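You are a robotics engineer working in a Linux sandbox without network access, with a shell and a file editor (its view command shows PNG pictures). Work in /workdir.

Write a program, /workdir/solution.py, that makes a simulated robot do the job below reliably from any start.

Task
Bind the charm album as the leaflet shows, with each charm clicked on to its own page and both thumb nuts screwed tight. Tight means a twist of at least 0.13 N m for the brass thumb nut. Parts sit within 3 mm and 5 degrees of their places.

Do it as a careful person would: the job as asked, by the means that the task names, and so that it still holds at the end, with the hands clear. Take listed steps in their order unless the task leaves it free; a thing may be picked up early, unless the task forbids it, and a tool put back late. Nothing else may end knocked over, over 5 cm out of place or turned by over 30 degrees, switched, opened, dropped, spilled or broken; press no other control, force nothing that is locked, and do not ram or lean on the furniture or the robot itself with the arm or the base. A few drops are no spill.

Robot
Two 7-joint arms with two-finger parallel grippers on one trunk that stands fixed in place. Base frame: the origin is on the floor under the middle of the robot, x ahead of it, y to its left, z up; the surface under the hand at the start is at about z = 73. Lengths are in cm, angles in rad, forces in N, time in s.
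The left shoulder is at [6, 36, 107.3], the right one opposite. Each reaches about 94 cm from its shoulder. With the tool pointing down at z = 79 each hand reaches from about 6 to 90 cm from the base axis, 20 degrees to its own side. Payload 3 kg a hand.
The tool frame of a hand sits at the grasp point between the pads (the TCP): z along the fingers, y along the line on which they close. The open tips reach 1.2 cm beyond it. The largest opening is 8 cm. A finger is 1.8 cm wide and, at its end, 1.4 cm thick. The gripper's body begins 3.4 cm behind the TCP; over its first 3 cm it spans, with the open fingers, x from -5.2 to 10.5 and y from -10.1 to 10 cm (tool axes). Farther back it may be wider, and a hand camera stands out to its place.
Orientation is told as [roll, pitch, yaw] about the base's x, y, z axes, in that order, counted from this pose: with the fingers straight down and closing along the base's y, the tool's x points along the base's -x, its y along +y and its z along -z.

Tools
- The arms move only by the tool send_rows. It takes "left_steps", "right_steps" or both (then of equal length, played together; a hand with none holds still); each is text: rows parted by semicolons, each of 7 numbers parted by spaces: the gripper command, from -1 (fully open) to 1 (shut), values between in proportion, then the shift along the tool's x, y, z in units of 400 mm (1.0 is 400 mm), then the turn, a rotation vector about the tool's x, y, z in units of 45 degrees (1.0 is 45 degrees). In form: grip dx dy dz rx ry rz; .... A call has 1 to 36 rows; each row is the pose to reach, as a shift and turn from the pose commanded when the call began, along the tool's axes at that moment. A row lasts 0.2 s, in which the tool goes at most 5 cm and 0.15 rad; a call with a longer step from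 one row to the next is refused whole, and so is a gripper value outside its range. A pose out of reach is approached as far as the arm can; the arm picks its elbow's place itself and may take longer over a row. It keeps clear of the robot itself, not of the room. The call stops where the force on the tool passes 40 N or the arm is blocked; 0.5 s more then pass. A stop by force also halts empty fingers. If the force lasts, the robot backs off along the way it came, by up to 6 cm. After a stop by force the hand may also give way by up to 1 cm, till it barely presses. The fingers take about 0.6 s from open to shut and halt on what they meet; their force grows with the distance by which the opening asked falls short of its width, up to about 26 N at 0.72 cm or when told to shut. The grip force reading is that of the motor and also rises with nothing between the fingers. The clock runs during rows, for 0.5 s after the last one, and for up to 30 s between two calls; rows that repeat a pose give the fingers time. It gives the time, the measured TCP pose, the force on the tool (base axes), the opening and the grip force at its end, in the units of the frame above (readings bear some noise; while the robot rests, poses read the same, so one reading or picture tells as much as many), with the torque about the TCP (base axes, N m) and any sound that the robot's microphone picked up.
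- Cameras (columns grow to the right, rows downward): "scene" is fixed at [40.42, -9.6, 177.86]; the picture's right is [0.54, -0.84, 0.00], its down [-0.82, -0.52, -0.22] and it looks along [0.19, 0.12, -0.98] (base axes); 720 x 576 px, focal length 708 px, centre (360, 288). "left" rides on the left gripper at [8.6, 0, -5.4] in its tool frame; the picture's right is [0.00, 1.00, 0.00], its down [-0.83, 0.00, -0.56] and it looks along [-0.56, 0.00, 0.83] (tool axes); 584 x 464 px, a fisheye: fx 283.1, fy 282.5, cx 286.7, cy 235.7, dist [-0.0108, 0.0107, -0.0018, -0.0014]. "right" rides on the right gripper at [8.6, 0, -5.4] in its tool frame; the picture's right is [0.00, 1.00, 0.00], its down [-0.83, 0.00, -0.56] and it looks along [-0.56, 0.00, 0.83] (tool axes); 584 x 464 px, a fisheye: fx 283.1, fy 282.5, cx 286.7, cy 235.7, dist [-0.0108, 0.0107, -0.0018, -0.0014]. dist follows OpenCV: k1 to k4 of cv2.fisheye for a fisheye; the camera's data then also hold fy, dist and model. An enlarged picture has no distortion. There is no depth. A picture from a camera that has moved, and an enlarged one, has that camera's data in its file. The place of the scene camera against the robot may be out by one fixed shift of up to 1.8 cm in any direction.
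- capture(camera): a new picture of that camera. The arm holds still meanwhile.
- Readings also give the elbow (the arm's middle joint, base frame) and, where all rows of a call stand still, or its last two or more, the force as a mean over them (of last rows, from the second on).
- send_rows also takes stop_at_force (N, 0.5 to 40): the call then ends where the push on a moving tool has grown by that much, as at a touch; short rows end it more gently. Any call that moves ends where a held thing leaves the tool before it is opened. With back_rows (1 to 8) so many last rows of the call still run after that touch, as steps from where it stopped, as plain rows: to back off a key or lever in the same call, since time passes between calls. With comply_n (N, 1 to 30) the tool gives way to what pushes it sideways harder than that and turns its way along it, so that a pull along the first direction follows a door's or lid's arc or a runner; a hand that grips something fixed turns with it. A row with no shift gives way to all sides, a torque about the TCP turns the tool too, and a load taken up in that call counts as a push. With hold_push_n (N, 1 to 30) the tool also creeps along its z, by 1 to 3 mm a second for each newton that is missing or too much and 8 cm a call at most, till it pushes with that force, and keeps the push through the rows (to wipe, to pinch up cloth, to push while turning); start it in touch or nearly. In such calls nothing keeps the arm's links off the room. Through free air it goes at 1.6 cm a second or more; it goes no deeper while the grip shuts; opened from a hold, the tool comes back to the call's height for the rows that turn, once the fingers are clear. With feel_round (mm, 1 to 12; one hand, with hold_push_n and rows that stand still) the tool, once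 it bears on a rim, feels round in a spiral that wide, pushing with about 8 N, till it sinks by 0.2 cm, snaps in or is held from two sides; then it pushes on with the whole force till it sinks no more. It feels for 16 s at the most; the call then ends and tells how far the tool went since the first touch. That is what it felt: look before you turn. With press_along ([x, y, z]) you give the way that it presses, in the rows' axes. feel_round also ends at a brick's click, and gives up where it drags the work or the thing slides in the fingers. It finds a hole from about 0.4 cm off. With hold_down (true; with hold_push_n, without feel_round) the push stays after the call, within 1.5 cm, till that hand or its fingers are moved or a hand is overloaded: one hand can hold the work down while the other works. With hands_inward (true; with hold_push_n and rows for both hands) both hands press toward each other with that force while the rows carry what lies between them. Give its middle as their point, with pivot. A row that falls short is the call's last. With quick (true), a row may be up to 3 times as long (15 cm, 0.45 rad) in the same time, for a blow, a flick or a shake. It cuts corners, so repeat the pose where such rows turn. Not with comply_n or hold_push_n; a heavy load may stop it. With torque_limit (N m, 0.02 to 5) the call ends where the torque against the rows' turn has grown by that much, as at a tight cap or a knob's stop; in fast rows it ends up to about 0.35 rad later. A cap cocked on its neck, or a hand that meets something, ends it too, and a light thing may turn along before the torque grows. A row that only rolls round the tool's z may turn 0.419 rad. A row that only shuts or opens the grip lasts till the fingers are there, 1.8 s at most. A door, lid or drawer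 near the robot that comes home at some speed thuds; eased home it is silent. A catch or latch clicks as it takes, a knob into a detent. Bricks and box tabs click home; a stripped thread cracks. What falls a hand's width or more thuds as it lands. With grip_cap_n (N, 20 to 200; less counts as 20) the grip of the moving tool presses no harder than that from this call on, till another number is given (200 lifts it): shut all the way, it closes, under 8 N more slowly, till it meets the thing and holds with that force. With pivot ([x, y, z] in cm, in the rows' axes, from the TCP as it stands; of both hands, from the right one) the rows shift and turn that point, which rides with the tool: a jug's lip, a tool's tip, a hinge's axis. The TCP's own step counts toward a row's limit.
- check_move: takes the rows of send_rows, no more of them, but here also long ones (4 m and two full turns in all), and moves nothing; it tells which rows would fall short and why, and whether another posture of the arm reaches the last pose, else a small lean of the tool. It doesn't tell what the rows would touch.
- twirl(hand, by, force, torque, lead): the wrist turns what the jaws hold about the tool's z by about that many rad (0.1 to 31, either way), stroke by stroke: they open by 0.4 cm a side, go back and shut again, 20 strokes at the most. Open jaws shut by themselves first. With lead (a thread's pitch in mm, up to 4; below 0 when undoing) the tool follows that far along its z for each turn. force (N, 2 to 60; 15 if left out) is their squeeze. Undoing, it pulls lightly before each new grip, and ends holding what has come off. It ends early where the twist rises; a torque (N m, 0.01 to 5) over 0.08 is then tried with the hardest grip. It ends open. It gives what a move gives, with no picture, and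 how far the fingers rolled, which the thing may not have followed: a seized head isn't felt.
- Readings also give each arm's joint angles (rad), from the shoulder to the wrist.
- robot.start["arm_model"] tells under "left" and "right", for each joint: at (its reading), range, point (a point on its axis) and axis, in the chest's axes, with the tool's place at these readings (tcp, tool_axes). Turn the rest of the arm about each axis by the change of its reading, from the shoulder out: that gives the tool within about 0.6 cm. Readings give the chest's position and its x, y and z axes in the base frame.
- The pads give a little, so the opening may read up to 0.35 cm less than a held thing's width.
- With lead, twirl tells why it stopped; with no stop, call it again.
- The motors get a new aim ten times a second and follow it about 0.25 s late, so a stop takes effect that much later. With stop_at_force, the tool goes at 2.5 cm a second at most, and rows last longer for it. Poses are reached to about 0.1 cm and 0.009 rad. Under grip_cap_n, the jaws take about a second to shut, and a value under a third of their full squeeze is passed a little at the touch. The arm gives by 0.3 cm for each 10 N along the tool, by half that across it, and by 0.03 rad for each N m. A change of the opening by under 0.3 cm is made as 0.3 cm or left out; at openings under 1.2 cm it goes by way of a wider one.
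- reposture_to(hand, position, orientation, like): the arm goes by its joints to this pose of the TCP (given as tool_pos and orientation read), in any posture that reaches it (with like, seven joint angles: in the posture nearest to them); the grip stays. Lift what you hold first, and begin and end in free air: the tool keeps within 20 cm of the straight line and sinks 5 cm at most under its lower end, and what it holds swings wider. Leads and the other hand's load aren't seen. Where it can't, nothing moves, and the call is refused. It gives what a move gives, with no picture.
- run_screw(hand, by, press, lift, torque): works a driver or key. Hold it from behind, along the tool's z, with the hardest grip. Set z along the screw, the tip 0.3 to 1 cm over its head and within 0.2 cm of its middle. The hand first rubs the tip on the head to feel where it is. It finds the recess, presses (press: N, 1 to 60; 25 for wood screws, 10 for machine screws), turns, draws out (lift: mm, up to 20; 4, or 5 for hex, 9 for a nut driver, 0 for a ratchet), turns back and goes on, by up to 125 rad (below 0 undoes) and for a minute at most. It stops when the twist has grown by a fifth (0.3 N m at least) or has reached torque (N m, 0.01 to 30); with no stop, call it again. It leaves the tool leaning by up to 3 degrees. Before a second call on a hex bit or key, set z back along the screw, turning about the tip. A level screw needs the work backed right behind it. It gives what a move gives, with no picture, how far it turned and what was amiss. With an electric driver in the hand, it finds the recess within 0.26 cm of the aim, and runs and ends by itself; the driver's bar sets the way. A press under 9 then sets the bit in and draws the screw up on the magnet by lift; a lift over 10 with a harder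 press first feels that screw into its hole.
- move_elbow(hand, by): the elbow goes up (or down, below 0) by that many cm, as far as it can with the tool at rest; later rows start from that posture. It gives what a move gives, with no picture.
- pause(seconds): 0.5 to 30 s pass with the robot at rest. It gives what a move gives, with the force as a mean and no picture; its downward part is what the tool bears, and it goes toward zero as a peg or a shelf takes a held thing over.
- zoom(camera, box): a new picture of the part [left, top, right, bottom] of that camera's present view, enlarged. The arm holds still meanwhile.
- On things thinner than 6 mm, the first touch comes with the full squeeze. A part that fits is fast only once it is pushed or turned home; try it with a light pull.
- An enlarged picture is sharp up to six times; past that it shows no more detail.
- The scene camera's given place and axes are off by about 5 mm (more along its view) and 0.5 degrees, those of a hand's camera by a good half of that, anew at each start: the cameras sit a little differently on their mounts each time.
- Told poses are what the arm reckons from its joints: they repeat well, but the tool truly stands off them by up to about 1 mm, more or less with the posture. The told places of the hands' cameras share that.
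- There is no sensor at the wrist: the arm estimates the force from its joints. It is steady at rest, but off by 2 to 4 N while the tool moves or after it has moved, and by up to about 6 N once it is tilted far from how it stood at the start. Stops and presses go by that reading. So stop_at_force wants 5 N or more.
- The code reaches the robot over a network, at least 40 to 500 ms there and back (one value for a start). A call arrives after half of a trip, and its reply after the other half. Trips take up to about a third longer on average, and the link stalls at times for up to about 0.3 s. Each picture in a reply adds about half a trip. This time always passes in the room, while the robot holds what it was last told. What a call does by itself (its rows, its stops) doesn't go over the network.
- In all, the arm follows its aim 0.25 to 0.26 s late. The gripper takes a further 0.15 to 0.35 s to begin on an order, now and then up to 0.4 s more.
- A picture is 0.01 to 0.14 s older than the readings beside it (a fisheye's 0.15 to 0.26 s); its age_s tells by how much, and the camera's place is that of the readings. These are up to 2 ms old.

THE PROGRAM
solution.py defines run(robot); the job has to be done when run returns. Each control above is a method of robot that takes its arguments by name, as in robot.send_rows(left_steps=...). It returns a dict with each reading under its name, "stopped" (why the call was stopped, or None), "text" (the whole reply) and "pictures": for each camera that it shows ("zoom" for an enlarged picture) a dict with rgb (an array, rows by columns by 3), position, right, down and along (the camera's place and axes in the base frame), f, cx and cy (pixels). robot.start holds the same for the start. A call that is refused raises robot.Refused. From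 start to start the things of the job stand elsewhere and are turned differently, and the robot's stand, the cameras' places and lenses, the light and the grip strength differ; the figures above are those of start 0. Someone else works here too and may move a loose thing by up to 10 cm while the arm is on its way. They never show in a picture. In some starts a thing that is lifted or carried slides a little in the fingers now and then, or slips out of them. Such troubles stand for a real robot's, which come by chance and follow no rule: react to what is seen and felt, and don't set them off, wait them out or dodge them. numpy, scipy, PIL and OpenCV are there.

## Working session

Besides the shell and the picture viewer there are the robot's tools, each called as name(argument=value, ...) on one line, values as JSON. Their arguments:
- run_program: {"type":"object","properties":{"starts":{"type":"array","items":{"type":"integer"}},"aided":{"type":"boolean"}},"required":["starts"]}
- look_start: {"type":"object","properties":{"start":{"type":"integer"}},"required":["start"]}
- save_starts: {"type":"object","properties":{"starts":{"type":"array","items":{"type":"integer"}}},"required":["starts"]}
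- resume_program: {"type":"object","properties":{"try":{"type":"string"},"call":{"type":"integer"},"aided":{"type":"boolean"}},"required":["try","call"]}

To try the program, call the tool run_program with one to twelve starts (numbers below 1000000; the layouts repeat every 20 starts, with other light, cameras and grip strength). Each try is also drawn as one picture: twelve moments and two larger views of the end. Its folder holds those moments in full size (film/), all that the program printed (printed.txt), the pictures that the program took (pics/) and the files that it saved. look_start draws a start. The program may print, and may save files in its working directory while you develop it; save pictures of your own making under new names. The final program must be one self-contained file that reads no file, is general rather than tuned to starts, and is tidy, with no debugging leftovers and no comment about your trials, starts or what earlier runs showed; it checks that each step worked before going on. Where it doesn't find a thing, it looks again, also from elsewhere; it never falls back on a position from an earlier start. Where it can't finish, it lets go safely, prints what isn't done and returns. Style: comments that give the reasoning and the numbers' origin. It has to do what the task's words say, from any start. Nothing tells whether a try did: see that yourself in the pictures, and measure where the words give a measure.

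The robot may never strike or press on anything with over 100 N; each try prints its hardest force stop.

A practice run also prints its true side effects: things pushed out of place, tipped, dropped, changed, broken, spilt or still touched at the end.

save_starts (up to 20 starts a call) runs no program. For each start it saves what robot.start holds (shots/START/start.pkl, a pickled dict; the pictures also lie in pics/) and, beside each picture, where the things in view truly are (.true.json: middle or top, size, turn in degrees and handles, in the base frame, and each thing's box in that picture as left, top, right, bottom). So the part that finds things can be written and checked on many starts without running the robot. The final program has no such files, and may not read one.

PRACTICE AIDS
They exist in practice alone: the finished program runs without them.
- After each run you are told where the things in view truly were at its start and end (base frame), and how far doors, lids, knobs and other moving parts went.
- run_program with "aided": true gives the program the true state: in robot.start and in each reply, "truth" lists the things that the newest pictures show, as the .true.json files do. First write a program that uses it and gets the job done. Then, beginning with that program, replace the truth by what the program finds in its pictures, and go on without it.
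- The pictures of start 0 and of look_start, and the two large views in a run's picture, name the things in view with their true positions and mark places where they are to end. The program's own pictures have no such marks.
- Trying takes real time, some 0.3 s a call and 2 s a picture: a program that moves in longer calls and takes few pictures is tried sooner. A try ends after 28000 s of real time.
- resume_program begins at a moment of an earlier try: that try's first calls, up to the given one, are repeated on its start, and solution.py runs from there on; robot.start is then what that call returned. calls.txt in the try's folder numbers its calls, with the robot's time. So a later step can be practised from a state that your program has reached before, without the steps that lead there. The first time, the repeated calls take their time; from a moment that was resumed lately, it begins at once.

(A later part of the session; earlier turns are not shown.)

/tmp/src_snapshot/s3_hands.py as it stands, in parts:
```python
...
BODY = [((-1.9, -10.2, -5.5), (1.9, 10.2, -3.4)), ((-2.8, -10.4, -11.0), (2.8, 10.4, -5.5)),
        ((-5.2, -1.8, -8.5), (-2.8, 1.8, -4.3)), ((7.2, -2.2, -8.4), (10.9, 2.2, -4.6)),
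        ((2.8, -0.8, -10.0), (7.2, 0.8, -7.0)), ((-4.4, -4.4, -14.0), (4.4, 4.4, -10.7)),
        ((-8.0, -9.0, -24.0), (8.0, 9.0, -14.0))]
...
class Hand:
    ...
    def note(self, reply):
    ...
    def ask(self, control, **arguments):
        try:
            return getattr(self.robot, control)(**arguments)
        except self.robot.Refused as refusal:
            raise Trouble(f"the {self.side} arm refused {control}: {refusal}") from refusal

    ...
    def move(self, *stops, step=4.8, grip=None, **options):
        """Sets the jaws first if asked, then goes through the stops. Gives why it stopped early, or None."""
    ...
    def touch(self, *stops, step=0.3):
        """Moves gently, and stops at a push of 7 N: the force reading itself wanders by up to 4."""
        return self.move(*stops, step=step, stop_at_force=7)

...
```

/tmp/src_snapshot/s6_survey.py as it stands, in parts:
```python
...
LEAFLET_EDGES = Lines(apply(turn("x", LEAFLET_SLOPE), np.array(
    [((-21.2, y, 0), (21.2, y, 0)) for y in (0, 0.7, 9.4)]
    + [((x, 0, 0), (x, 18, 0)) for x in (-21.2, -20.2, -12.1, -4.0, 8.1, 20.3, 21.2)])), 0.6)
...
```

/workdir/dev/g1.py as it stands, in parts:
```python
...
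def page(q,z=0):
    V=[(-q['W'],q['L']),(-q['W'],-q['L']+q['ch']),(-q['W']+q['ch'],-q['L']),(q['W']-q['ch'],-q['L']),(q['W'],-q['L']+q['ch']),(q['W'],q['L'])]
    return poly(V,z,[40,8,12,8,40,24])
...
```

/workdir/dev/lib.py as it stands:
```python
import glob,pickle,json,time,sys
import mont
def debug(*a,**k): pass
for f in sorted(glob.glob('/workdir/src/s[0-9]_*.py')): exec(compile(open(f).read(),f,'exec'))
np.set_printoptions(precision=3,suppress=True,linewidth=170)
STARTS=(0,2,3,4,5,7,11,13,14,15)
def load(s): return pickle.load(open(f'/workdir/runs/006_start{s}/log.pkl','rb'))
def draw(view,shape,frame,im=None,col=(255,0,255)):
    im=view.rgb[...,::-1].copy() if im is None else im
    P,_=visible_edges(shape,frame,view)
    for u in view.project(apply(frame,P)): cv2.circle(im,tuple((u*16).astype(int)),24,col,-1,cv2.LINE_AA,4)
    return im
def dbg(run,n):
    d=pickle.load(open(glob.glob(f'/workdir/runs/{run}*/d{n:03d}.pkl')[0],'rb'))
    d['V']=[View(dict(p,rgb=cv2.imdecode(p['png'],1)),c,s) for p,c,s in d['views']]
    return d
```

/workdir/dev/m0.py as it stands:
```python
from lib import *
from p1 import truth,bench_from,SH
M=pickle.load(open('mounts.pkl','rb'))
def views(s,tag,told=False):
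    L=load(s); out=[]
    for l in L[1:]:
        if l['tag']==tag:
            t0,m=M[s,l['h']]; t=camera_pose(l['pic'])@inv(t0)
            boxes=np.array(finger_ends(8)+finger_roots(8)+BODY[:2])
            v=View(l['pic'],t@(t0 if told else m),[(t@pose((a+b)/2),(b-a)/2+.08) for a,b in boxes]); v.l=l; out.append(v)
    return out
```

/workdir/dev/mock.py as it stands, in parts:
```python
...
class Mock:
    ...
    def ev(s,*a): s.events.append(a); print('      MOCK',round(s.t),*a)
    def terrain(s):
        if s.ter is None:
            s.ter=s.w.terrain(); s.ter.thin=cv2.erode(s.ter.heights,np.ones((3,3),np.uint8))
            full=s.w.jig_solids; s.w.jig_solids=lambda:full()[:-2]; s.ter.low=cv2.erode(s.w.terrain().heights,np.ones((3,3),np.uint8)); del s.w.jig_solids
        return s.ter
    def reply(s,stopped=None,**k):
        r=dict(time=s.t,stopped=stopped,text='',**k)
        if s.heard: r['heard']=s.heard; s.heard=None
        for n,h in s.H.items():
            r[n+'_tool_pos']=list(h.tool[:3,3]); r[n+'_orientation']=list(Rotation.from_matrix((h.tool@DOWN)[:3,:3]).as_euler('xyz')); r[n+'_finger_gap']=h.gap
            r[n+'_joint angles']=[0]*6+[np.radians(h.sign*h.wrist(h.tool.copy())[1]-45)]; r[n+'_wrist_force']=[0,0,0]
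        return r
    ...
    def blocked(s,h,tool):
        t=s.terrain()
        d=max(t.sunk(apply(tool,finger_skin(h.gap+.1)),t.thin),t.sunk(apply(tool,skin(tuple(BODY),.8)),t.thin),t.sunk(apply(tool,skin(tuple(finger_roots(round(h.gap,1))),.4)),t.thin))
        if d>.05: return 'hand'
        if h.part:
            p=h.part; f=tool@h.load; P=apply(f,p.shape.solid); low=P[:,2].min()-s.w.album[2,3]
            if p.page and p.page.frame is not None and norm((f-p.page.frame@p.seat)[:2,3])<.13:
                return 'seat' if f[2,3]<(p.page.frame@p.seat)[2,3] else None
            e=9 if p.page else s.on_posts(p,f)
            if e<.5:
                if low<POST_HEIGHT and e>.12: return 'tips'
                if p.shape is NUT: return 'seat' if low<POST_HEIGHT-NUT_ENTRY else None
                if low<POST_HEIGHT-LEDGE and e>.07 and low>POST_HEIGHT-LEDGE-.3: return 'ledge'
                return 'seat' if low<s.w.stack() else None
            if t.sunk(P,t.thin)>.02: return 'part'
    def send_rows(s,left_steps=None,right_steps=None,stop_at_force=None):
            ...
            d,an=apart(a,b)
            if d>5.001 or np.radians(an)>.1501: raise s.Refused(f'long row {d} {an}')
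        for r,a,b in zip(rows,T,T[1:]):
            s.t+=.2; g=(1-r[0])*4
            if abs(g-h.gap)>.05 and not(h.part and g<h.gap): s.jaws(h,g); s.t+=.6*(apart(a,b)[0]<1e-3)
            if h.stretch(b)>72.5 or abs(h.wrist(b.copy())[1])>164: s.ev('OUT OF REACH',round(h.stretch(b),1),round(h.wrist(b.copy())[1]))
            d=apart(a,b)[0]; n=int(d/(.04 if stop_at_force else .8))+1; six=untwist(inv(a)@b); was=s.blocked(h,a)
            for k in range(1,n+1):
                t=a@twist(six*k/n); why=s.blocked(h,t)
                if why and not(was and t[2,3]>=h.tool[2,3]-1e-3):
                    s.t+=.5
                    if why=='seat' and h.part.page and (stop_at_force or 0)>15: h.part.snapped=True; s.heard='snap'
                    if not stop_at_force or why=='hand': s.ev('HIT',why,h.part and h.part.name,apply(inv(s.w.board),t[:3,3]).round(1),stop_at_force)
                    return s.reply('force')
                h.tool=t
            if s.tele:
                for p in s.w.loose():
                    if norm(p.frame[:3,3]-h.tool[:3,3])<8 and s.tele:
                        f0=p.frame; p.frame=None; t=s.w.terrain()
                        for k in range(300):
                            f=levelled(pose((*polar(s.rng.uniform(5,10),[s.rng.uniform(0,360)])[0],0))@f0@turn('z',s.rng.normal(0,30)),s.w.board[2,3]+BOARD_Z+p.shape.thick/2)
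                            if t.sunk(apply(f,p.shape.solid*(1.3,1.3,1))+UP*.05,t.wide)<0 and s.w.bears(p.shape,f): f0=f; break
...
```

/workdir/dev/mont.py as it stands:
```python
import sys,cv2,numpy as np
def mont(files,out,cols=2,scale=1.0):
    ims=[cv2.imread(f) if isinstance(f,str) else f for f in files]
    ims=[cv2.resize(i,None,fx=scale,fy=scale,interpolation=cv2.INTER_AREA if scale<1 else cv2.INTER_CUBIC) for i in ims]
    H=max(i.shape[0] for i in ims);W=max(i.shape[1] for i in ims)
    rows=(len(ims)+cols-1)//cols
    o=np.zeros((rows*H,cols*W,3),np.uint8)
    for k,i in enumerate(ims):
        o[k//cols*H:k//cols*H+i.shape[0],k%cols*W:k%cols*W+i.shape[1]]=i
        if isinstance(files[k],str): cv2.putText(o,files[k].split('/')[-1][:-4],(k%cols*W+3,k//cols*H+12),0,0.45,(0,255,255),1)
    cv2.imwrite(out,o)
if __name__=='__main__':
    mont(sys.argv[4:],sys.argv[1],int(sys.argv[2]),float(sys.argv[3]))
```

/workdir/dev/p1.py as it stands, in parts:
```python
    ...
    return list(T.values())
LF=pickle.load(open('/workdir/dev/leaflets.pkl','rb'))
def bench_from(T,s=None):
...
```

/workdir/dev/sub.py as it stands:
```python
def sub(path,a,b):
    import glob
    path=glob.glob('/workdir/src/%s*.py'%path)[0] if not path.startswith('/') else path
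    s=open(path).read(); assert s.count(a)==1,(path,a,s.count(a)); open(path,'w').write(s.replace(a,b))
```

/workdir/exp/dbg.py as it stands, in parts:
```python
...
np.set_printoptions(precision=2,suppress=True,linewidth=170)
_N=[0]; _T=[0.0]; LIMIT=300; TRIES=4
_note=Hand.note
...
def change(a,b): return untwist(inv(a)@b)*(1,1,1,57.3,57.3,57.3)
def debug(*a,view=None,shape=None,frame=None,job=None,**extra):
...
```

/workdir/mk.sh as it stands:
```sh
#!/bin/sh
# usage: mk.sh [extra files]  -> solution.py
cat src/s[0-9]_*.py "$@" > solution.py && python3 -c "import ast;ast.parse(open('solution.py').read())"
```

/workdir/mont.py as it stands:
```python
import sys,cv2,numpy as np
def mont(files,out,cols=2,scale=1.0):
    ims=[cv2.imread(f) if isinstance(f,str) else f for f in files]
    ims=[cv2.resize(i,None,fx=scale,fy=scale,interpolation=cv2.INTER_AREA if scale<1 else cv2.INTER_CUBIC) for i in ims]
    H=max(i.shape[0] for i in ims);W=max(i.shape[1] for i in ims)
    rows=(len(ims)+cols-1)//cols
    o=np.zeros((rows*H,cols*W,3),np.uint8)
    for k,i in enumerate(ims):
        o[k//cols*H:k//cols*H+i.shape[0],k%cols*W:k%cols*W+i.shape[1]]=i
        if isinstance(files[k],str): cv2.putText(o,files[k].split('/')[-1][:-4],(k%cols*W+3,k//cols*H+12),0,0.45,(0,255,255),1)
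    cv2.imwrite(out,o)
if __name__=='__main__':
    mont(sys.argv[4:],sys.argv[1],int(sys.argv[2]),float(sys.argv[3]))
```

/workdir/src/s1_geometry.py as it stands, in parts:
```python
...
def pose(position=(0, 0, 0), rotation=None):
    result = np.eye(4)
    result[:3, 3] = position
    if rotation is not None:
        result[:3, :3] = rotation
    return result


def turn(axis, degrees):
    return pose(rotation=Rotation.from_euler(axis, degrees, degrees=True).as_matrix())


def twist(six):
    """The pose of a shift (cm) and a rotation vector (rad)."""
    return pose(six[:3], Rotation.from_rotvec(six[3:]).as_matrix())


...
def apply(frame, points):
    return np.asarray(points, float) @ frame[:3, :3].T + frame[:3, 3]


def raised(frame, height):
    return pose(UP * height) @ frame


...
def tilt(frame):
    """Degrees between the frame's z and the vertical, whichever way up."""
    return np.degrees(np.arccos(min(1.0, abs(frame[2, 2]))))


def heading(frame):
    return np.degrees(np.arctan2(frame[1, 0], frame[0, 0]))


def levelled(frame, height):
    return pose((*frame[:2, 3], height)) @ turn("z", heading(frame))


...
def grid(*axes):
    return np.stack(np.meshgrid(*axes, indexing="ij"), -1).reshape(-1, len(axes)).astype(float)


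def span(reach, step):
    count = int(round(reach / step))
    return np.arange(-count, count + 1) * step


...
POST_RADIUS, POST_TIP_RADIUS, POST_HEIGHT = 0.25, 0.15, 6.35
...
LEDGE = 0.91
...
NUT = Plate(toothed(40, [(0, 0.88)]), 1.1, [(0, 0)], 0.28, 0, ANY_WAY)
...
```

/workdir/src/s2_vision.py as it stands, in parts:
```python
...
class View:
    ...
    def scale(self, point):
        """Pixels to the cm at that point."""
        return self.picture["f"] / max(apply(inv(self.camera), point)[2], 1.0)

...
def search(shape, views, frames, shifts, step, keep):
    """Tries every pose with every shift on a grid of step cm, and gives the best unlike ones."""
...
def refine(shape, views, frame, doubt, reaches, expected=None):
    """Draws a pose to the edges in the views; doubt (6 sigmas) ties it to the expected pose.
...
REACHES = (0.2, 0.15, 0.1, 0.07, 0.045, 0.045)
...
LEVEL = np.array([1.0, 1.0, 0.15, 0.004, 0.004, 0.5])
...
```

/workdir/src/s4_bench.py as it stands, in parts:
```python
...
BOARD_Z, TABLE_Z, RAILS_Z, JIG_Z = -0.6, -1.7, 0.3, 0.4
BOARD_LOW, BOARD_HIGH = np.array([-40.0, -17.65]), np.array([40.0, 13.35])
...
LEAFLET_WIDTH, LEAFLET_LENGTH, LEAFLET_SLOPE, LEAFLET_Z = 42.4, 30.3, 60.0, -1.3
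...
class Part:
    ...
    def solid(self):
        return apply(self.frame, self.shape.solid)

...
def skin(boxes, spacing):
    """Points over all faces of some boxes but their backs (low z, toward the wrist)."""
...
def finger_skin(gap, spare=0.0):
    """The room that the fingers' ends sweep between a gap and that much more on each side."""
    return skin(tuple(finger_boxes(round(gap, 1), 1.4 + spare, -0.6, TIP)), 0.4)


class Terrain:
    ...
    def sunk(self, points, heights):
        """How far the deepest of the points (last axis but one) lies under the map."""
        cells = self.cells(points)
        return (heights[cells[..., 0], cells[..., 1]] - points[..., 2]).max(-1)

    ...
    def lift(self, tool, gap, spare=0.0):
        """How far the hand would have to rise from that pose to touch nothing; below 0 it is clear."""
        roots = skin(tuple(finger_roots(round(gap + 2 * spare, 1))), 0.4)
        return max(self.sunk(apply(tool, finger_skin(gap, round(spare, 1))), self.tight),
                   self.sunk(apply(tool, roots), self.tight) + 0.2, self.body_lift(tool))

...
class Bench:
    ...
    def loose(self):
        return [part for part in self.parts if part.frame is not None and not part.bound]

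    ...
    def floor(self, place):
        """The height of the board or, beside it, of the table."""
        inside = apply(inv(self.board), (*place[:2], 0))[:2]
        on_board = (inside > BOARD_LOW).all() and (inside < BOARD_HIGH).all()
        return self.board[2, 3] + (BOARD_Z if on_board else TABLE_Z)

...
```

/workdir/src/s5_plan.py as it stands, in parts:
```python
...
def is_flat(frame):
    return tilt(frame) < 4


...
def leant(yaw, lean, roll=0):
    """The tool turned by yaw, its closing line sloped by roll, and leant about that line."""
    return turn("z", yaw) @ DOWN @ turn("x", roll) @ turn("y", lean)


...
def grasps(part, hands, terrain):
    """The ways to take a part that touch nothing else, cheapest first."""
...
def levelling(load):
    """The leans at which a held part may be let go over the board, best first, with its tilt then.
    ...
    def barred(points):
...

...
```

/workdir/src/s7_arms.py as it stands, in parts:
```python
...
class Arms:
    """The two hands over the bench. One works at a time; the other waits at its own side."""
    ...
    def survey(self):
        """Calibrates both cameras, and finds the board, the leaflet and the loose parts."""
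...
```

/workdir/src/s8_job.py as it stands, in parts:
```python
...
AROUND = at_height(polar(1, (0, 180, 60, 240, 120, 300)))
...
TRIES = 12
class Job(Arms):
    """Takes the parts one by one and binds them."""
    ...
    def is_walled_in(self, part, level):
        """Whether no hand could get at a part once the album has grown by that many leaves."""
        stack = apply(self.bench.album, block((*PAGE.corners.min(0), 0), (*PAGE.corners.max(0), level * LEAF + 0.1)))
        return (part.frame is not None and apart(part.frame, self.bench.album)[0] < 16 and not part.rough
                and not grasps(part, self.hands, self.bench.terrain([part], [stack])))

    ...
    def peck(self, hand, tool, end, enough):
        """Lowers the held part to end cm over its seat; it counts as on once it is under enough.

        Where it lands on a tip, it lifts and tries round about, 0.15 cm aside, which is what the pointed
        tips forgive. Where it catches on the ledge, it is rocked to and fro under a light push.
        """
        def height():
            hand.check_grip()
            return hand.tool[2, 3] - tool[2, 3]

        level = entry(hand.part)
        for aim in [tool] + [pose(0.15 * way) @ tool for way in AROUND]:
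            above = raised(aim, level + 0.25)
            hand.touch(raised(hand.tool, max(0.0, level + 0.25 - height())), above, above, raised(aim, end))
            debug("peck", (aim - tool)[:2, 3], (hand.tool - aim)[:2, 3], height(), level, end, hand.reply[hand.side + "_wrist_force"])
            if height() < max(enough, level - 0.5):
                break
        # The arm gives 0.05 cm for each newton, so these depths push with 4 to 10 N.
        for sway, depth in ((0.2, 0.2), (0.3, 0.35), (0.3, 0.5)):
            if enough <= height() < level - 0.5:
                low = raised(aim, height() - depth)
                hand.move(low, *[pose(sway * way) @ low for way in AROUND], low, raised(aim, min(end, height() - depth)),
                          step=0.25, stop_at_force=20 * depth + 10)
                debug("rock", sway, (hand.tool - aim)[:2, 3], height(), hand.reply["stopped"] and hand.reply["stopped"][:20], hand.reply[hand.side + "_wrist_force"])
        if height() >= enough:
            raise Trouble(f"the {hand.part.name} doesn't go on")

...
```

```bash
cd /workdir && cat > /tmp/e.py <<'E'
import sys; sys.path.insert(0,'/workdir/dev')
from sub import sub
sub('s8','''                hand.move(low, *[pose(sway * way) @ low for way in AROUND], low, raised(aim, min(end, height() - depth)),
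                          step=0.25, stop_at_force=20 * depth + 10)
                debug("rock", sway, (hand.tool - aim)[:2, 3], height(), hand.reply["stopped"] and hand.reply["stopped"][:20], hand.reply[hand.side + "_wrist_force"])
''','''                hand.move(low, *[pose(sway * way) @ low for way in AROUND], low, step=0.25, stop_at_force=25)
                debug("rock", sway, (hand.tool - low)[:3, 3], height(), hand.reply["stopped"] and hand.reply["stopped"][:20], hand.reply[hand.side + "_wrist_force"])
                hand.touch(raised(aim, end))
                debug("rocked", height())
''')
sub('s8','''        """Whether no hand could get at a part once the album has grown by that many leaves."""''','''        """Whether no hand could get at a part, or at a nut upright, once the album has that many leaves."""''')
sub('s8','''                and not grasps(part, self.hands, self.bench.terrain([part], [stack])))''','''                and not any(part.shape is not NUT or is_flat(grasp.tool)
                            for grasp in grasps(part, self.hands, self.bench.terrain([part], [stack]))))''')
m='/workdir/dev/mock.py'
sub(m,"                if low<POST_HEIGHT-LEDGE and e>.07 and low>POST_HEIGHT-LEDGE-.3: return 'ledge'\n","")
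sub(m,'''                t=a@twist(six*k/n); why=s.blocked(h,t)
''','''                t=a@twist(six*k/n); why=s.blocked(h,t)
                if why=='hand' and h.gap<.1 and not h.part and abs(t[2,3]-h.tool[2,3])<1e-3:
                    for p in s.w.loose():
                        if norm((p.frame-t)[:2,3])<p.shape.radius+2 and s.w.terrain([p]).sunk(apply(t,finger_skin(0)),s.w.terrain([p]).heights)<0:
                            f=pose((T[-1]-t)[:3,3])@levelled(p.frame,0); p.frame=raised(f,s.w.floor(f[:3,3])+p.shape.thick/2); s.ter=None; s.ev('pushed',p.name); why=s.blocked(h,t); break
''')
open('/workdir/exp/dbg.py','a').write('''
_look=Arms.look; _L=[0]
def _looked(self,hand,points,margin):
    v=_look(self,hand,points,margin); _L[0]+=1
    if _L[0]<=SETTLE:
        t0=hand.tool; hand.note(hand.ask('pause',seconds=1.0)); t1=hand.tool; hand.tool=t0; w=_look(self,hand,points,margin); hand.tool=t1
        g=[cv2.cvtColor(x.rgb,cv2.COLOR_RGB2GRAY).astype(np.float32) for x in (v,w)]
        sh=np.array(cv2.phaseCorrelate(*g)[0])/v.scale(np.mean(points,0))
        print('     settle image',sh.round(3),'reading',(t1-t0)[:3,3].round(3),change(t0,t1)[3:])
    return v
Arms.look=_looked; SETTLE=8
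''')
sub('/workdir/exp/dbg.py',"LIMIT=300; TRIES=4","LIMIT=1150; TRIES=5")
E
python3 /tmp/e.py && ./mk.sh exp/dbg.py && cd dev && (timeout 500 python3 mock.py 13 3 0 v=1 > /tmp/mockA.txt 2>&1 & timeout 500 python3 mock.py 2 12 7 v=1 > /tmp/mockB.txt 2>&1; wait); cat /tmp/mockA.txt /tmp/mockB.txt | grep -E '^==|MOCK|Trying|Giving|Error|shove|File' | cut -c1-220
```

```text
Trying again: no hand can get at the white hexagon.
Trying again: no hand can get at the white hexagon.
Trying again: no hand can get at the white hexagon.
 317 shove white hexagon left [[-30.67 -16.84   1.04]
      MOCK 322 pushed white hexagon
Trying again: the spine strip has shifted in the fingers.
== start 13 seed 0 robot time 957 calls 247 cpu 77 unbound [] ['pushed']
Trying again: the place for the blue page can't be made out.
Trying again: the place for the blue page can't be made out.
Trying again: the place for the blue page can't be made out.
Trying again: the place for the blue page can't be made out.
Trying again: the place for the blue page can't be made out.
Trying again: the place for the blue page can't be made out.
Trying again: the place for the blue page can't be made out.
Trying again: the place for the blue page can't be made out.
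Trying again: the place for the blue page can't be made out.
Trying again: the place for the blue page can't be made out.
Trying again: the place for the blue page can't be made out.
Trying again: the place for the blue page can't be made out.
Giving up: the place for the blue page can't be made out.
== start 3 seed 0 robot time 187 calls 59 cpu 22 unbound ['blue page', 'yellow page', 'green page', 'pink page', 'black page', 'thumb nut', 'thumb nut', 'gold ring', 'purple flower', 'white hexagon', 'teal sun', 'red cog
== start 0 seed 0 robot time 818 calls 207 cpu 57 unbound [] []
Trying again: there is no room to lay the gold ring down.
Trying again: there is no room to lay the gold ring down.
Trying again: there is no room to lay the gold ring down.
Trying again: there is no room to lay the gold ring down.
Trying again: there is no room to lay the gold ring down.
Trying again: there is no room to lay the gold ring down.
Trying again: there is no room to lay the gold ring down.
Trying again: there is no room to lay the gold ring down.
Trying again: there is no room to lay the gold ring down.
Trying again: there is no room to lay the gold ring down.
Trying again: there is no room to lay the gold ring down.
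Trying again: there is no room to lay the gold ring down.
Giving up: there is no room to lay the gold ring down.
Trying again: there is no room to lay the gold ring down.
Trying again: there is no room to lay the gold ring down.
Trying again: there is no room to lay the gold ring down.
Trying again: there is no room to lay the gold ring down.
Trying again: there is no room to lay the gold ring down.
Trying again: there is no room to lay the gold ring down.
Trying again: there is no room to lay the gold ring down.
Trying again: there is no room to lay the gold ring down.
Trying again: there is no room to lay the gold ring down.
Trying again: there is no room to lay the gold ring down.
Trying again: there is no room to lay the gold ring down.
Trying again: there is no room to lay the gold ring down.
== start 2 seed 0 robot time 118 calls 42 cpu 31 unbound ['yellow page', 'green page', 'pink page', 'black page', 'thumb nut', 'thumb nut', 'gold ring', 'purple flower', 'white hexagon', 'teal sun', 'red cog', 'spine str
== start 12 seed 0 robot time 853 calls 212 cpu 58 unbound [] []
      MOCK 200 HIT hand None [27.8 12.1  2.6] None
      MOCK 201 HIT hand None [27.8 12.1  2.8] 7
Trying again: the fingers met something beside the purple flower.
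Trying again: the thumb nut has to be taken anew to go on the album.
== start 7 seed 0 robot time 883 calls 228 cpu 68 unbound [] ['HIT', 'HIT']
```

```bash
cd /workdir/dev; grep -B3 -A8 -m1 'no hand can get at the white' /tmp/mockA.txt | cut -c1-170;grep -B5 -A4 -m1 'shove' /tmp/mockA.txt | cut -c1-170; grep -B8 -A4 -m1 'shifted' /tmp/mockA.txt | cut -c1-170; grep -B6 -A4 -m1 "can't be made" /tmp/mockA.txt | cut -c1-170; grep -B6 -A2 -m1 "no room" /tmp/mockB.txt | cut -c1-170;  grep -B5 -A8 -m1 "HIT" /tmp/mockB.txt | cut -c1-170; grep -B7 -A4 -m1 "nut has to" /tmp/mockB.txt | cut -c1-170; python3 -c "
from p1 import *
for k,v in LF.items(): print(k,v[:3,3],heading(v))"; grep board /tmp/mockB.txt
```

```text
 281 held green page 0.82 [5.29 0.   0.55] [-0.   -0.    0.    0.08  0.01  0.02] 5.72
 285 seated green page 0.87 [ 0.02  0.    0.05 -0.02 -0.04  0.  ]
 289 inspected white hexagon 0.93 1.0 73.55
Trying again: no hand can get at the white hexagon.
 291 inspected white hexagon 1.0 1.0 72.83
Trying again: no hand can get at the white hexagon.
 293 inspected white hexagon 1.0 1.0 72.72
Trying again: no hand can get at the white hexagon.
 299 inspected white hexagon 0.4 0.0 86.42
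 306 seek white hexagon
 306 found white hexagon 0.99 [-32.92 -18.14  -1.05] 78.33 False
 317 inspected white hexagon 0.78 0.22 89.92
Trying again: no hand can get at the white hexagon.
 299 inspected white hexagon 0.4 0.0 86.42
 306 seek white hexagon
 306 found white hexagon 0.99 [-32.92 -18.14  -1.05] 78.33 False
 317 inspected white hexagon 0.78 0.22 89.92
 317 shove white hexagon left [[-30.67 -16.84   1.04]
 [-33.43 -19.6    1.04]] [-45.    31.47]
      MOCK 322 pushed white hexagon
 330 seek white hexagon
 330 found white hexagon 1.29 [-34.84 -20.99  -1.3 ] 0.0 True
 403 inspected spine strip 0.99 0.92 27.69
 406 sight spine strip 1.0 [-0.02  0.01  0.  ]
 406 grasp spine strip left 4.59 5.8 0.7 [-15.99  46.27] 8.87 [ 0.   -0.    0.95] [0. 0. 0.]
 412 held spine strip 0.97 [-0.01 -0.    0.97] [-0.02  0.   -0.01 -0.24  0.06  1.12] 5.73
 418 seat 0.98 [-0.01  0.01  0.01 -0.    0.01 -0.  ]
 421 held spine strip 1.0 [0.01 0.   0.95] [ 0.03 -0.01  0.    0.14 -0.34 -1.07] 5.73
 425 peck [0. 0.] [0. 0.] 0.31 3.05 0.31 [0, 0, 0]
 425 held spine strip 1.0 [-0.13 -0.    1.22] [-0.25  0.   -0.18  0.26 -8.37 -1.77] 5.73
Trying again: the spine strip has shifted in the fingers.
 431 seat 0.99 [ 0.   -0.    0.01 -0.01  0.   -0.02]
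 434 held spine strip 1.0 [-0.07  0.    1.17] [ 0.07  0.    0.01 -0.12 -0.05  1.53] 5.73
 436 peck [0. 0.] [-0. -0.] 3.06 3.05 0.28 [0, 0, 0]
 438 peck [0.15 0.  ] [-0.  0.] 3.06 3.05 0.28 [0, 0, 0]
  71 held spine strip 0.83 [-0.02 -0.    1.07] [-0.    0.    0.   -0.05  0.33  0.09] 5.72
  75 seated spine strip 0.85 [-0.01 -0.    0.02  0.09  0.07  0.13]
  86 sight blue page 0.91 [0.01 0.   0.03]
  86 grasp blue page right 6.03 5.8 0.7 [89.99 27.47] 20.01 [ 4.98  0.   -1.01] [0. 0. 0.]
  91 held blue page 0.77 [ 4.98 -0.01 -1.  ] [-0.    0.01 -0.01 -0.05  0.09 -0.08] 5.72
 101 seat 0.0 [0. 0. 0. 0. 0. 0.]
Trying again: the place for the blue page can't be made out.
 108 seat 0.0 [0. 0. 0. 0. 0. 0.]
Trying again: the place for the blue page can't be made out.
 115 seat 0.0 [0. 0. 0. 0. 0. 0.]
Trying again: the place for the blue page can't be made out.
  91 held blue page 0.79 [ 5.29 -0.    0.56] [-0.01  0.    0.   -0.08 -0.05 -0.02] 5.72
  96 seated blue page 0.81 [ 0.01  0.    0.05 -0.1  -0.08 -0.  ]
 107 inspected gold ring 0.96 0.99 89.57
 112 sight gold ring 1.0 [-0.    0.03  0.01]
 112 grasp gold ring left 17.21 2.4 0.7 [-89.78 -31.93] 21.71 [-0.4  0.   1. ] [0. 0. 0.]
 118 held gold ring 0.98 [-0.4  -0.    1.01] [ 0.01 -0.   -0.    0.01 -0.11 -0.01] 2.32
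Trying again: there is no room to lay the gold ring down.
Trying again: there is no room to lay the gold ring down.
Trying again: there is no room to lay the gold ring down.
 183 peck [0. 0.] [-0. -0.] 0.68 4.45 0.68 [0, 0, 0]
 183 held yellow page 0.67 [-5.29  0.    0.56] [-0.01  0.    0.   -0.    0.08 -0.  ] 5.72
 188 seated yellow page 0.85 [ 0.    0.    0.05 -0.08 -0.13 -0.03]
 198 sight purple flower 0.95 [ 0.06 -0.05  0.03]
 198 grasp purple flower right 2.4 2.37 0.7 [79.9  30.48] 0.02 [0.   0.   0.95] [0. 0. 0.]
      MOCK 200 HIT hand None [27.8 12.1  2.6] None
      MOCK 201 HIT hand None [27.8 12.1  2.8] 7
Trying again: the fingers met something beside the purple flower.
 208 inspected purple flower 0.92 0.99 0.0
 210 sight purple flower 0.99 [-0.02  0.01  0.03]
 210 grasp purple flower right 2.41 2.54 0.7 [  4.89 -44.55] 0.03 [-0.    0.    0.95] [0. 0. 0.]
 216 held purple flower 0.99 [-0.07 -0.    1.01] [ 0.07 -0.02 -0.06 -0.11 -0.66 -0.03] 2.46
 222 seat 0.76 [ 0.05 -0.    0.02  0.52  0.04  0.01]
 224 held purple flower 0.97 [-0.   -0.    0.96] [-0.07  0.02  0.05  0.09  0.47  0.02] 2.46
 673 nut 0.85 [ 0.02  0.02  0.01 -0.02  0.03 14.46]
 673 nut [-5.3  2. ]
 679 inspected thumb nut 0.75 0.96 0.0
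 690 sight thumb nut 0.88 [0. 0. 0.]
 690 grasp thumb nut right 11.09 1.76 0.7 [ 21.98 -57.82] 10.01 [-0.   -0.    1.05] [0. 0. 0.]
 695 held thumb nut 0.95 [0.03 0.   1.03] [-0.04 -0.01  0.02 -0.01 -0.29 -0.  ] 1.68
 695 lay down thumb nut [-2.   -9.5  -0.05] 0.29
Trying again: the thumb nut has to be taken anew to go on the album.
 711 sight thumb nut 0.83 [0.01 0.03 0.02]
 711 grasp thumb nut left 2.23 1.76 0.7 [-30.    54.11] 0.02 [0.  0.  0.9] [0. 0. 0.]
 717 held thumb nut 0.97 [ 0.01 -0.    0.9 ] [-0.01  0.01  0.   -0.09 -0.2  -0.  ] 1.68
 723 seat 0.95 [ 0.1   0.   -0.    0.01  0.02  3.  ]
0 [-1.657 17.807 -1.301] -4.997864505070156
1 [-1.804 18.788 -1.3  ] -3.968125356766991
2 [-5.304 15.932 -1.301] 2.096378147906402
3 [-9.113 17.678 -1.301] 6.375724791287499
4 [-2.612 19.488 -1.3  ] -6.476420617181628
5 [ 2.355 17.667 -1.3  ] -5.676302367359873
6 [-1.266 17.855 -1.3  ] -1.1288951637801863
7 [10.415 17.671 -1.301] 1.442611597066546
8 [ 8.474 17.46  -1.3  ] 1.3059296946722403
9 [ 2.185 18.163 -1.3  ] 3.537989394848488
10 [-2.605 19.02  -1.3  ] -1.3407660095967202
11 [-2.59  17.858 -1.299] -1.5889016109461676
12 [ 1.652 17.943 -1.3  ] 1.6483277195920907
13 [ 4.918 18.964 -1.3  ] -4.919712135474001
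14 [ 1.183 18.981 -1.299] -1.084183747185467
15 [-3.372 17.077 -1.3  ] -2.7032995622173277
16 [-1.072 15.364 -1.3  ] 1.2652490143892012
17 [10.033 17.312 -1.3  ] -3.8860826790362117
18 [ 5.695 18.907 -1.3  ] 6.966216569155163
19 [ 1.247 18.903 -1.3  ] 3.7479860583973212
  24 board [ 70.97 -18.01  74.7 ] -90.01 True
  23 board [ 55.97 -13.01  74.7 ] -90.03 True
  22 board [60.97 -3.   74.7 ] -90.0 True
```

```bash
cd /workdir && cat > /tmp/e.py <<'E'
import sys; sys.path.insert(0,'/workdir/dev')
from sub import sub
sub('s5','''    """The leans at which a held part may be let go over the board, best first, with its tilt then.

    From 35 degrees even a nut, the tallest part, still falls on to its face.
    """
    options = [(lean, tilt(leant(0, lean) @ load)) for lean in range(-40, 41, 2)]
    return sorted((option for option in options if option[1] < 35), key=lambda option: option[1] + option[0] ** 2 / 100)
''','''    """The best lean at which to let a held part go over the board, and its tilt then.

    Beyond 24 degrees one way the hand's camera would meet the board, beyond 40 the other way its back.
    """
    options = [(lean, tilt(leant(0, lean) @ load)) for lean in range(LEAN_LOW, LEAN_HIGH + 1, 2)]
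    return min(options, key=lambda option: option[1] + option[0] ** 2 / 200)
''')
sub('s5','''        for _, left in levelling(grasp.load)[:1]:
''','''        # From 35 degrees even a nut, the tallest part, still falls on to its face.
        left = levelling(grasp.load)[1]
        if left < 35:
''')
sub('s5',"    lean = next((lean for lean, _ in levelling(hand.load)), 0)\n","    lean = levelling(hand.load)[0]\n")
sub('s5',"    low = solid[:, 2].min()\n","    low = max(solid[:, 2].min(), bench.board[2, 3] + TABLE_Z)\n")
sub('s5','''            # Pushed squarely on a face, a part goes straight.
            cost = far / 4 + 8 * barred(end + ring) + 3 * (along[aside < half].min() - along.min()) + front - 2 * bite
''','''            # Pushed squarely on a wall a part goes straight; one that stands falls, where across it would roll.
            askew = along[aside < half].min() - along.min() + abs(np.cross(way, part.frame[:3, 2])[2])
            cost = far / 4 + 8 * barred(end + ring) + 3 * askew + front - 2 * bite
''')
E
python3 /tmp/e.py; cd dev; python3 - <<'E'
from lib import *
for lean in (-44,-40,-30,-24,24,28,30,40,44):
    t=leant(0,lean); print(lean,(apply(t,skin(tuple(BODY),.8))[:,2].min()-apply(t,(0,0,.8))[2]).round(2),(apply(t,finger_skin(2))[:,2].min()-apply(t,(0,0,.8))[2]).round(2))
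E
```

```text
-44 -3.69 -0.91
-40 -2.87 -0.88
-30 -0.77 -0.8
-24 0.5 -0.73
24 2.54 -0.73
28 2.06 -0.78
30 1.82 -0.8
40 0.56 -0.88
44 0.06 -0.91
```

```bash
cd /workdir && sed -i 's/range(LEAN_LOW, LEAN_HIGH + 1, 2)/range(-24, 41, 2)/' src/s5_plan.py && cd dev && rm -f /tmp/m_*.jpg; cat > /tmp/q.py <<'E'
import sys; sys.path.insert(0,'/workdir/dev')
from mock import *
m=Mock(7); lib.Arms.calibrate=lambda self,hand,page:(setattr(page,'frame',levelled(page.frame,75.15)),True)[1]
j=Job(m); j.survey(); print(inv(j.bench.board)@j.bench.leaflet, heading(inv(j.bench.board)@j.bench.leaflet))
import m0
for s in STARTS:
    V=m0.views(s,'over') or None
    L=load(s); 
    if s==0: print(set(l['tag'] for l in L[1:]))
E
python3 /tmp/q.py; (timeout 100 python3 mock.py 3 v=2 > /tmp/mockA.txt 2>&1); ls /tmp/m_*seat.jpg | head -3; grep -c . /tmp/mockA.txt; cat i1.py
```

```text
[[ 1.    -0.024 -0.     2.113]
 [ 0.024  1.     0.    17.307]
 [ 0.    -0.     1.    -1.302]
 [ 0.     0.     0.     1.   ]] 1.3503673125714966
{'tile', 'wide', 'cal', 'pad', 'part'}
/tmp/m_0062_seat.jpg
/tmp/m_0101_seat.jpg
/tmp/m_0108_seat.jpg
57
from m0 import *
ims=[]; allf={}
for s in (map(int,sys.argv[1:]) if sys.argv[1:] else STARTS):
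    f=pickle.load(open(f'found{s}.pkl','rb')); b=Bench(); B=f[-1]; b.board=B; b.album=B.copy(); b.leaflet=f[-2]
    for p in b.pages: p.frame=B@RAILS[p.colour]
    find_parts(b,views(s,'tile')); V=views(s,'part')
    print(s,'lost',[p.name for p in b.parts if p.frame is None],'rough',[p.name for p in b.parts if p.rough])
    for v1,v2 in zip(V[::2],V[1::2]):
        t=v1.l['thing']; sh=SH[t['name'].split()[1]]
        c=[p for p in b.parts if p.shape is sh and p.frame is not None and norm(p.frame[:3,3]-t['centre'])<3]
        if not c or not (t['tilt'] or c[0].rough): continue
        p=c[0]; t0=time.time(); fr,share,fill,flat=fit_loose(b,p,[v1,v2],p.frame[:3,3],1.8,True)
        print('   ',p.name,'rough err',round(norm(p.frame[:3,3]-t['centre']),2),'err',(fr[:3,3]-t['centre']).round(2),'tilt',round(tilt(fr)),t['tilt'],round(share,2),round(fill,2),flat,round(time.time()-t0,1))
        p.frame=upright(fr); ims.append(cv2.resize(draw(v1,sh,fr),(292,292),interpolation=cv2.INTER_AREA))
    allf[s]=[p.frame for p in b.parts]
pickle.dump(allf,open('frames.pkl','wb'))
ims+= [ims[0]*0]*(-len(ims)%6)
cv2.imwrite('../v/a.png',np.vstack([np.hstack(ims[i:i+6]) for i in range(0,len(ims),6)]))
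```

```bash
cd /workdir/dev; python3 -c "
import cv2,glob,numpy as np
a=[cv2.imread(f) for f in ['/tmp/m_0101_seat.jpg',sorted(glob.glob('/tmp/m_009*held.jpg'))[0]]]
cv2.imwrite('../v/a.png',np.hstack(a))"; cat > /tmp/q.py <<'E'
import sys; sys.path.insert(0,'/workdir/dev')
from m0 import *
for s in STARTS:
    f=pickle.load(open(f'found{s}.pkl','rb')); B=f[-1]; V=views(s,'tile')
    frames = [B @ pose((x, y, LEAFLET_Z)) @ turn("z", yaw) for x, y, yaw in grid(span(12, 4), BOARD_HIGH[1] + np.array([2, 6]), span(10, 1))]
    R=[refine(LEAFLET_EDGES,V,g,LEVEL*(1,1,.1,.01,.01,1),REACHES) for g in search(LEAFLET_EDGES,V,frames,grid(span(2, 0.25), span(2, 0.25), [0]),.25,8)]
    print(s,len(V),[(round(sh,2),round((inv(B)@g)[0,3],1),round((inv(B)@g)[1,3],1)) for g,sh in R])
E
python3 /tmp/q.py | sed 's/np.float64//g'
```

```text
0 4 [(0.75, (-1.7), (17.8)), (0.43, (-1.5), (19.1)), (0.59, (-7.9), (18.4)), (0.61, (2.0), (17.5)), (0.62, (-10.0), (18.5)), (0.6, (-10.9), (18.6)), (0.59, (6.4), (17.1)), (0.44, (-11.2), (19.3))]
2 4 [(0.89, (-5.3), (15.9)), (0.74, (-6.0), (16.0)), (0.51, (-5.1), (17.4)), (0.61, (-13.3), (15.4)), (0.42, (-6.2), (15.4)), (0.71, (-2.0), (16.0)), (0.48, (-5.9), (17.5)), (0.46, (-5.1), (18.3))]
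3 4 [(0.84, (-9.1), (17.7)), (0.76, (-8.8), (17.6)), (0.7, (-9.9), (17.6)), (0.55, (-9.0), (18.7)), (0.78, (-6.0), (18.0)), (0.69, (-1.1), (18.6)), (0.48, (-10.0), (19.1)), (0.52, (-8.7), (19.6))]
4 4 [(0.8, (-2.6), (19.5)), (0.71, (-5.8), (19.8)), (0.68, (-10.0), (20.3)), (0.64, (4.1), (18.7)), (0.58, (2.0), (18.8)), (0.62, (6.2), (18.4)), (0.41, (-2.8), (13.9)), (0.42, (-1.9), (20.7))]
5 4 [(0.8, (2.4), (17.7)), (0.55, (2.4), (17.0)), (0.51, (10.2), (16.4)), (0.62, (6.0), (17.3)), (0.46, (9.3), (16.6)), (0.63, (-3.7), (18.2)), (0.64, (-5.9), (18.4)), (0.44, (2.5), (18.6))]
7 4 [(0.83, (10.4), (17.7)), (0.51, (10.6), (18.7)), (0.47, (10.5), (19.4)), (0.59, (4.3), (17.4)), (0.63, (2.2), (17.3)), (0.52, (10.6), (19.1)), (0.49, (10.1), (19.2)), (0.5, (10.1), (19.8))]
11 4 [(0.83, (-2.6), (17.9)), (0.53, (-2.4), (18.7)), (0.55, (-2.7), (19.4)), (0.71, (-6.5), (18.0)), (0.67, (-10.7), (18.1)), (0.64, (4.2), (17.7)), (0.66, (5.3), (17.6)), (0.6, (5.9), (17.7))]
13 4 [(0.85, (4.9), (19.0)), (0.73, (5.9), (18.8)), (0.46, (5.1), (19.9)), (0.46, (5.9), (19.4)), (0.63, (12.0), (18.3)), (0.68, (1.9), (19.1)), (0.69, (12.9), (18.2)), (0.64, (-3.1), (19.6))]
14 4 [(0.76, (1.2), (19.0)), (0.72, (2.1), (19.0)), (0.63, (9.3), (18.8)), (0.59, (-2.5), (19.0)), (0.59, (-6.5), (19.1)), (0.45, (1.4), (19.8)), (0.58, (10.1), (18.8)), (0.49, (1.3), (20.3))]
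15 4 [(0.8, (-3.4), (17.1)), (0.52, (-3.5), (17.8)), (0.72, (-2.1), (17.0)), (0.67, (-6.2), (17.3)), (0.49, (-2.1), (17.6)), (0.66, (-11.8), (17.5)), (0.41, (4.5), (15.9)), (0.66, (-11.1), (17.5))]
```

View /workdir/v/a.png

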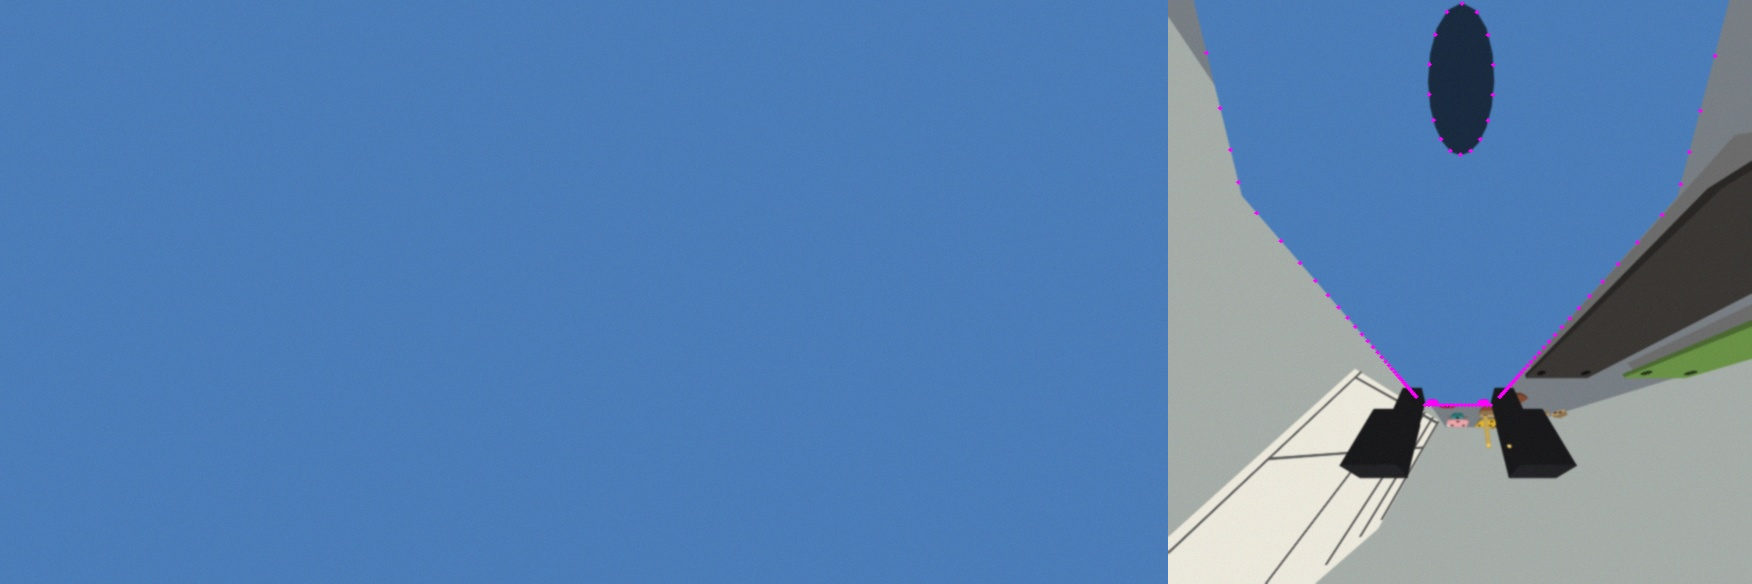

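```bash
cd /workdir && cat > /tmp/e.py <<'E'
import sys; sys.path.insert(0,'/workdir/dev')
from sub import sub
sub('s5','''            if grasp and terrain.lift(grasp.tool, grasp.width, grasp.spare) < 0:
''','''            # A page that rises toward the hand's camera would blind it.
            blind = grasp and grasp.load[0, 3] > 2 and grasp.load[2, 3] < -0.5
            if grasp and not blind and terrain.lift(grasp.tool, grasp.width, grasp.spare) < 0:
''')
sub('s6',"LEVEL * (1, 1, 0.1, 0.01, 0.01, 1), 0.25, 5)","LEVEL * (1, 1, 0.1, 0.01, 0.01, 1), 0.25, 10)")
sub('s4','''        """The leaflet in narrow bands. Till it is found, it counts as a wall along the board's far edge."""
        frame, half = self.leaflet, LEAFLET_WIDTH / 2
''','''        """The leaflet in narrow bands, 4 cm wider each side, as its panels can be taken for one another.

        Till it is found, it counts as a wall along the board's far edge.
        """
        frame, half = self.leaflet, LEAFLET_WIDTH / 2 + 4
''')
sub('s2','''    starts = ([] if guess is None else [guess]) + search(shape, views, frames, shifts, step, keep)
    return max((refine(shape, views, frame, doubt, REACHES) for frame in starts),
               key=lambda fit: fit[1] + bonus(fit[0]))
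''','''    best = max((refine(shape, views, frame, doubt, REACHES) for frame in search(shape, views, frames, shifts, step, keep)),
               key=lambda fit: fit[1] + bonus(fit[0]))
    if guess is not None:
        # Some poses look much alike from one side, so another has to fit clearly better than the guess.
        kept = refine(shape, views, guess, doubt, REACHES)
        if kept[1] > best[1] - 0.04:
            return kept
    return best
''')
E
python3 /tmp/e.py; cd dev; python3 p1.py 0 1 2 3 4 5 6 7 8 9 10 11 12 13 14 15 16 17 18 19 | tr ' ' '\n' | grep -E '^[0-9]+$|blu|pin|NONE|REST' | tr '\n' ' '; (timeout 500 python3 mock.py 13  v=2 > /tmp/mockA.txt 2>&1 & timeout 500 python3 mock.py 2 3 v=1 > /tmp/mockB.txt 2>&1; wait); cat /tmp/mockA.txt /tmp/mockB.txt | grep -E '^==|MOCK|Trying|Giving|Error|shove|File|lay' | cut -c1-220
```

```text
0 blu:r4/h1.8 pin:l1/h0.5 3 1 blu:r4/h1.8 pin:l1/h0.5 4 2 blu:r4/h1.8 gol:l14/l20/REST pur:r15/l30/ROLL/REST pin:l11/l10/ROLL/h0.7 2 ['spine 3 blu:r6/l10/h1.6 white:NONE pin:l2/h0.3 red:NONE 3 ['spine 4 blu:r4/h1.8 pin:l1/h0.5 thu:r14/l20/REST 3 5 blu:r5/h1.3 pin:l1/h0.5 3 6 blu:r4/h1.8 pin:l1/h0.5 thu:r11/l10/REST 2 7 blu:r4/h1.8 pin:l1/h0.5 thu:r11/l10/REST 3 8 blu:r4/h1.8 pin:l1/h0.5 3 9 blu:r4/h1.8 pin:l1/h0.5 3 10 blu:r4/h1.8 pin:l1/h0.5 3 11 blu:r4/h1.8 pin:l1/h0.5 3 12 blu:r4/h1.8 pin:l1/h0.5 3 13 blu:r4/h1.8 white:NONE pin:l1/h0.5 4 14 blu:r4/h1.8 pin:l3/h0.1 4 15 blu:r4/h1.8 pin:l1/h0.5 4 16 blu:r4/h1.5 pink:NONE 4 17 blu:r4/h1.8 pin:l1/h0.5 thu:r11/l-10/REST 4 18 blu:r4/h1.8 pin:l3/h0.1 3 19 blu:r4/h1.8 pin:l1/h0.5 thu:r13/l-10/REST 4  307 shove white hexagon left [[-32.48 -16.86   1.15]
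      MOCK 312 pushed white hexagon
Trying again: the spine strip has shifted in the fingers.
== start 13 seed 0 robot time 926 calls 239 cpu 72 unbound [] ['pushed']
  34 lay down thumb nut [ 2.    7.   -0.05] 0.31
 118 lay down gold ring [-4.  -8.  -0.2] 30.58
Trying again: the gold ring has to be taken anew to go on the album.
 236 lay down purple flower [10.  -8.  -0.2] 19.37
Trying again: the purple flower has to be taken anew to go on the album.
 478 shove spine strip right [[-7.87  5.75  1.15]
      MOCK 484 pushed spine strip
      MOCK 485 pushed spine strip
      MOCK 485 HIT hand None [-5.7  7.9  1.1] 7
 591 lay down thumb nut [10.    5.5  -0.05] 0.25
Trying again: the thumb nut has to be taken anew to go on the album.
== start 2 seed 0 robot time 943 calls 250 cpu 66 unbound [] ['pushed', 'pushed', 'HIT']
  34 lay down thumb nut [10.    5.5  -0.05] 0.34
 295 shove white hexagon left [[-29.79   8.27   0.75]
      MOCK 302 pushed white hexagon
      MOCK 302 pushed white hexagon
      MOCK 302 pushed white hexagon
      MOCK 303 HIT hand None [-28.9  10.5   0.7] 7
Trying again: the spine strip has shifted in the fingers.
Trying again: the spine strip doesn't go on.
Trying again: the spine strip doesn't go on.
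Trying again: the spine strip doesn't go on.
Trying again: the spine strip doesn't go on.
Trying again: the spine strip doesn't go on.
Trying again: the spine strip doesn't go on.
Trying again: the spine strip doesn't go on.
Trying again: the spine strip doesn't go on.
Trying again: the spine strip doesn't go on.
Trying again: the spine strip doesn't go on.
Trying again: the spine strip doesn't go on.
Giving up: the spine strip doesn't go on.
 598 lay down spine strip [ 2.  -9.5 -0.2] 11.9
== start 3 seed 0 robot time 611 calls 256 cpu 58 unbound ['pink page', 'black page', 'thumb nut', 'thumb nut', 'teal sun', 'red cog', 'spine strip', 'spine strip'] ['pushed', 'pushed', 'pushed', 'HIT']
```

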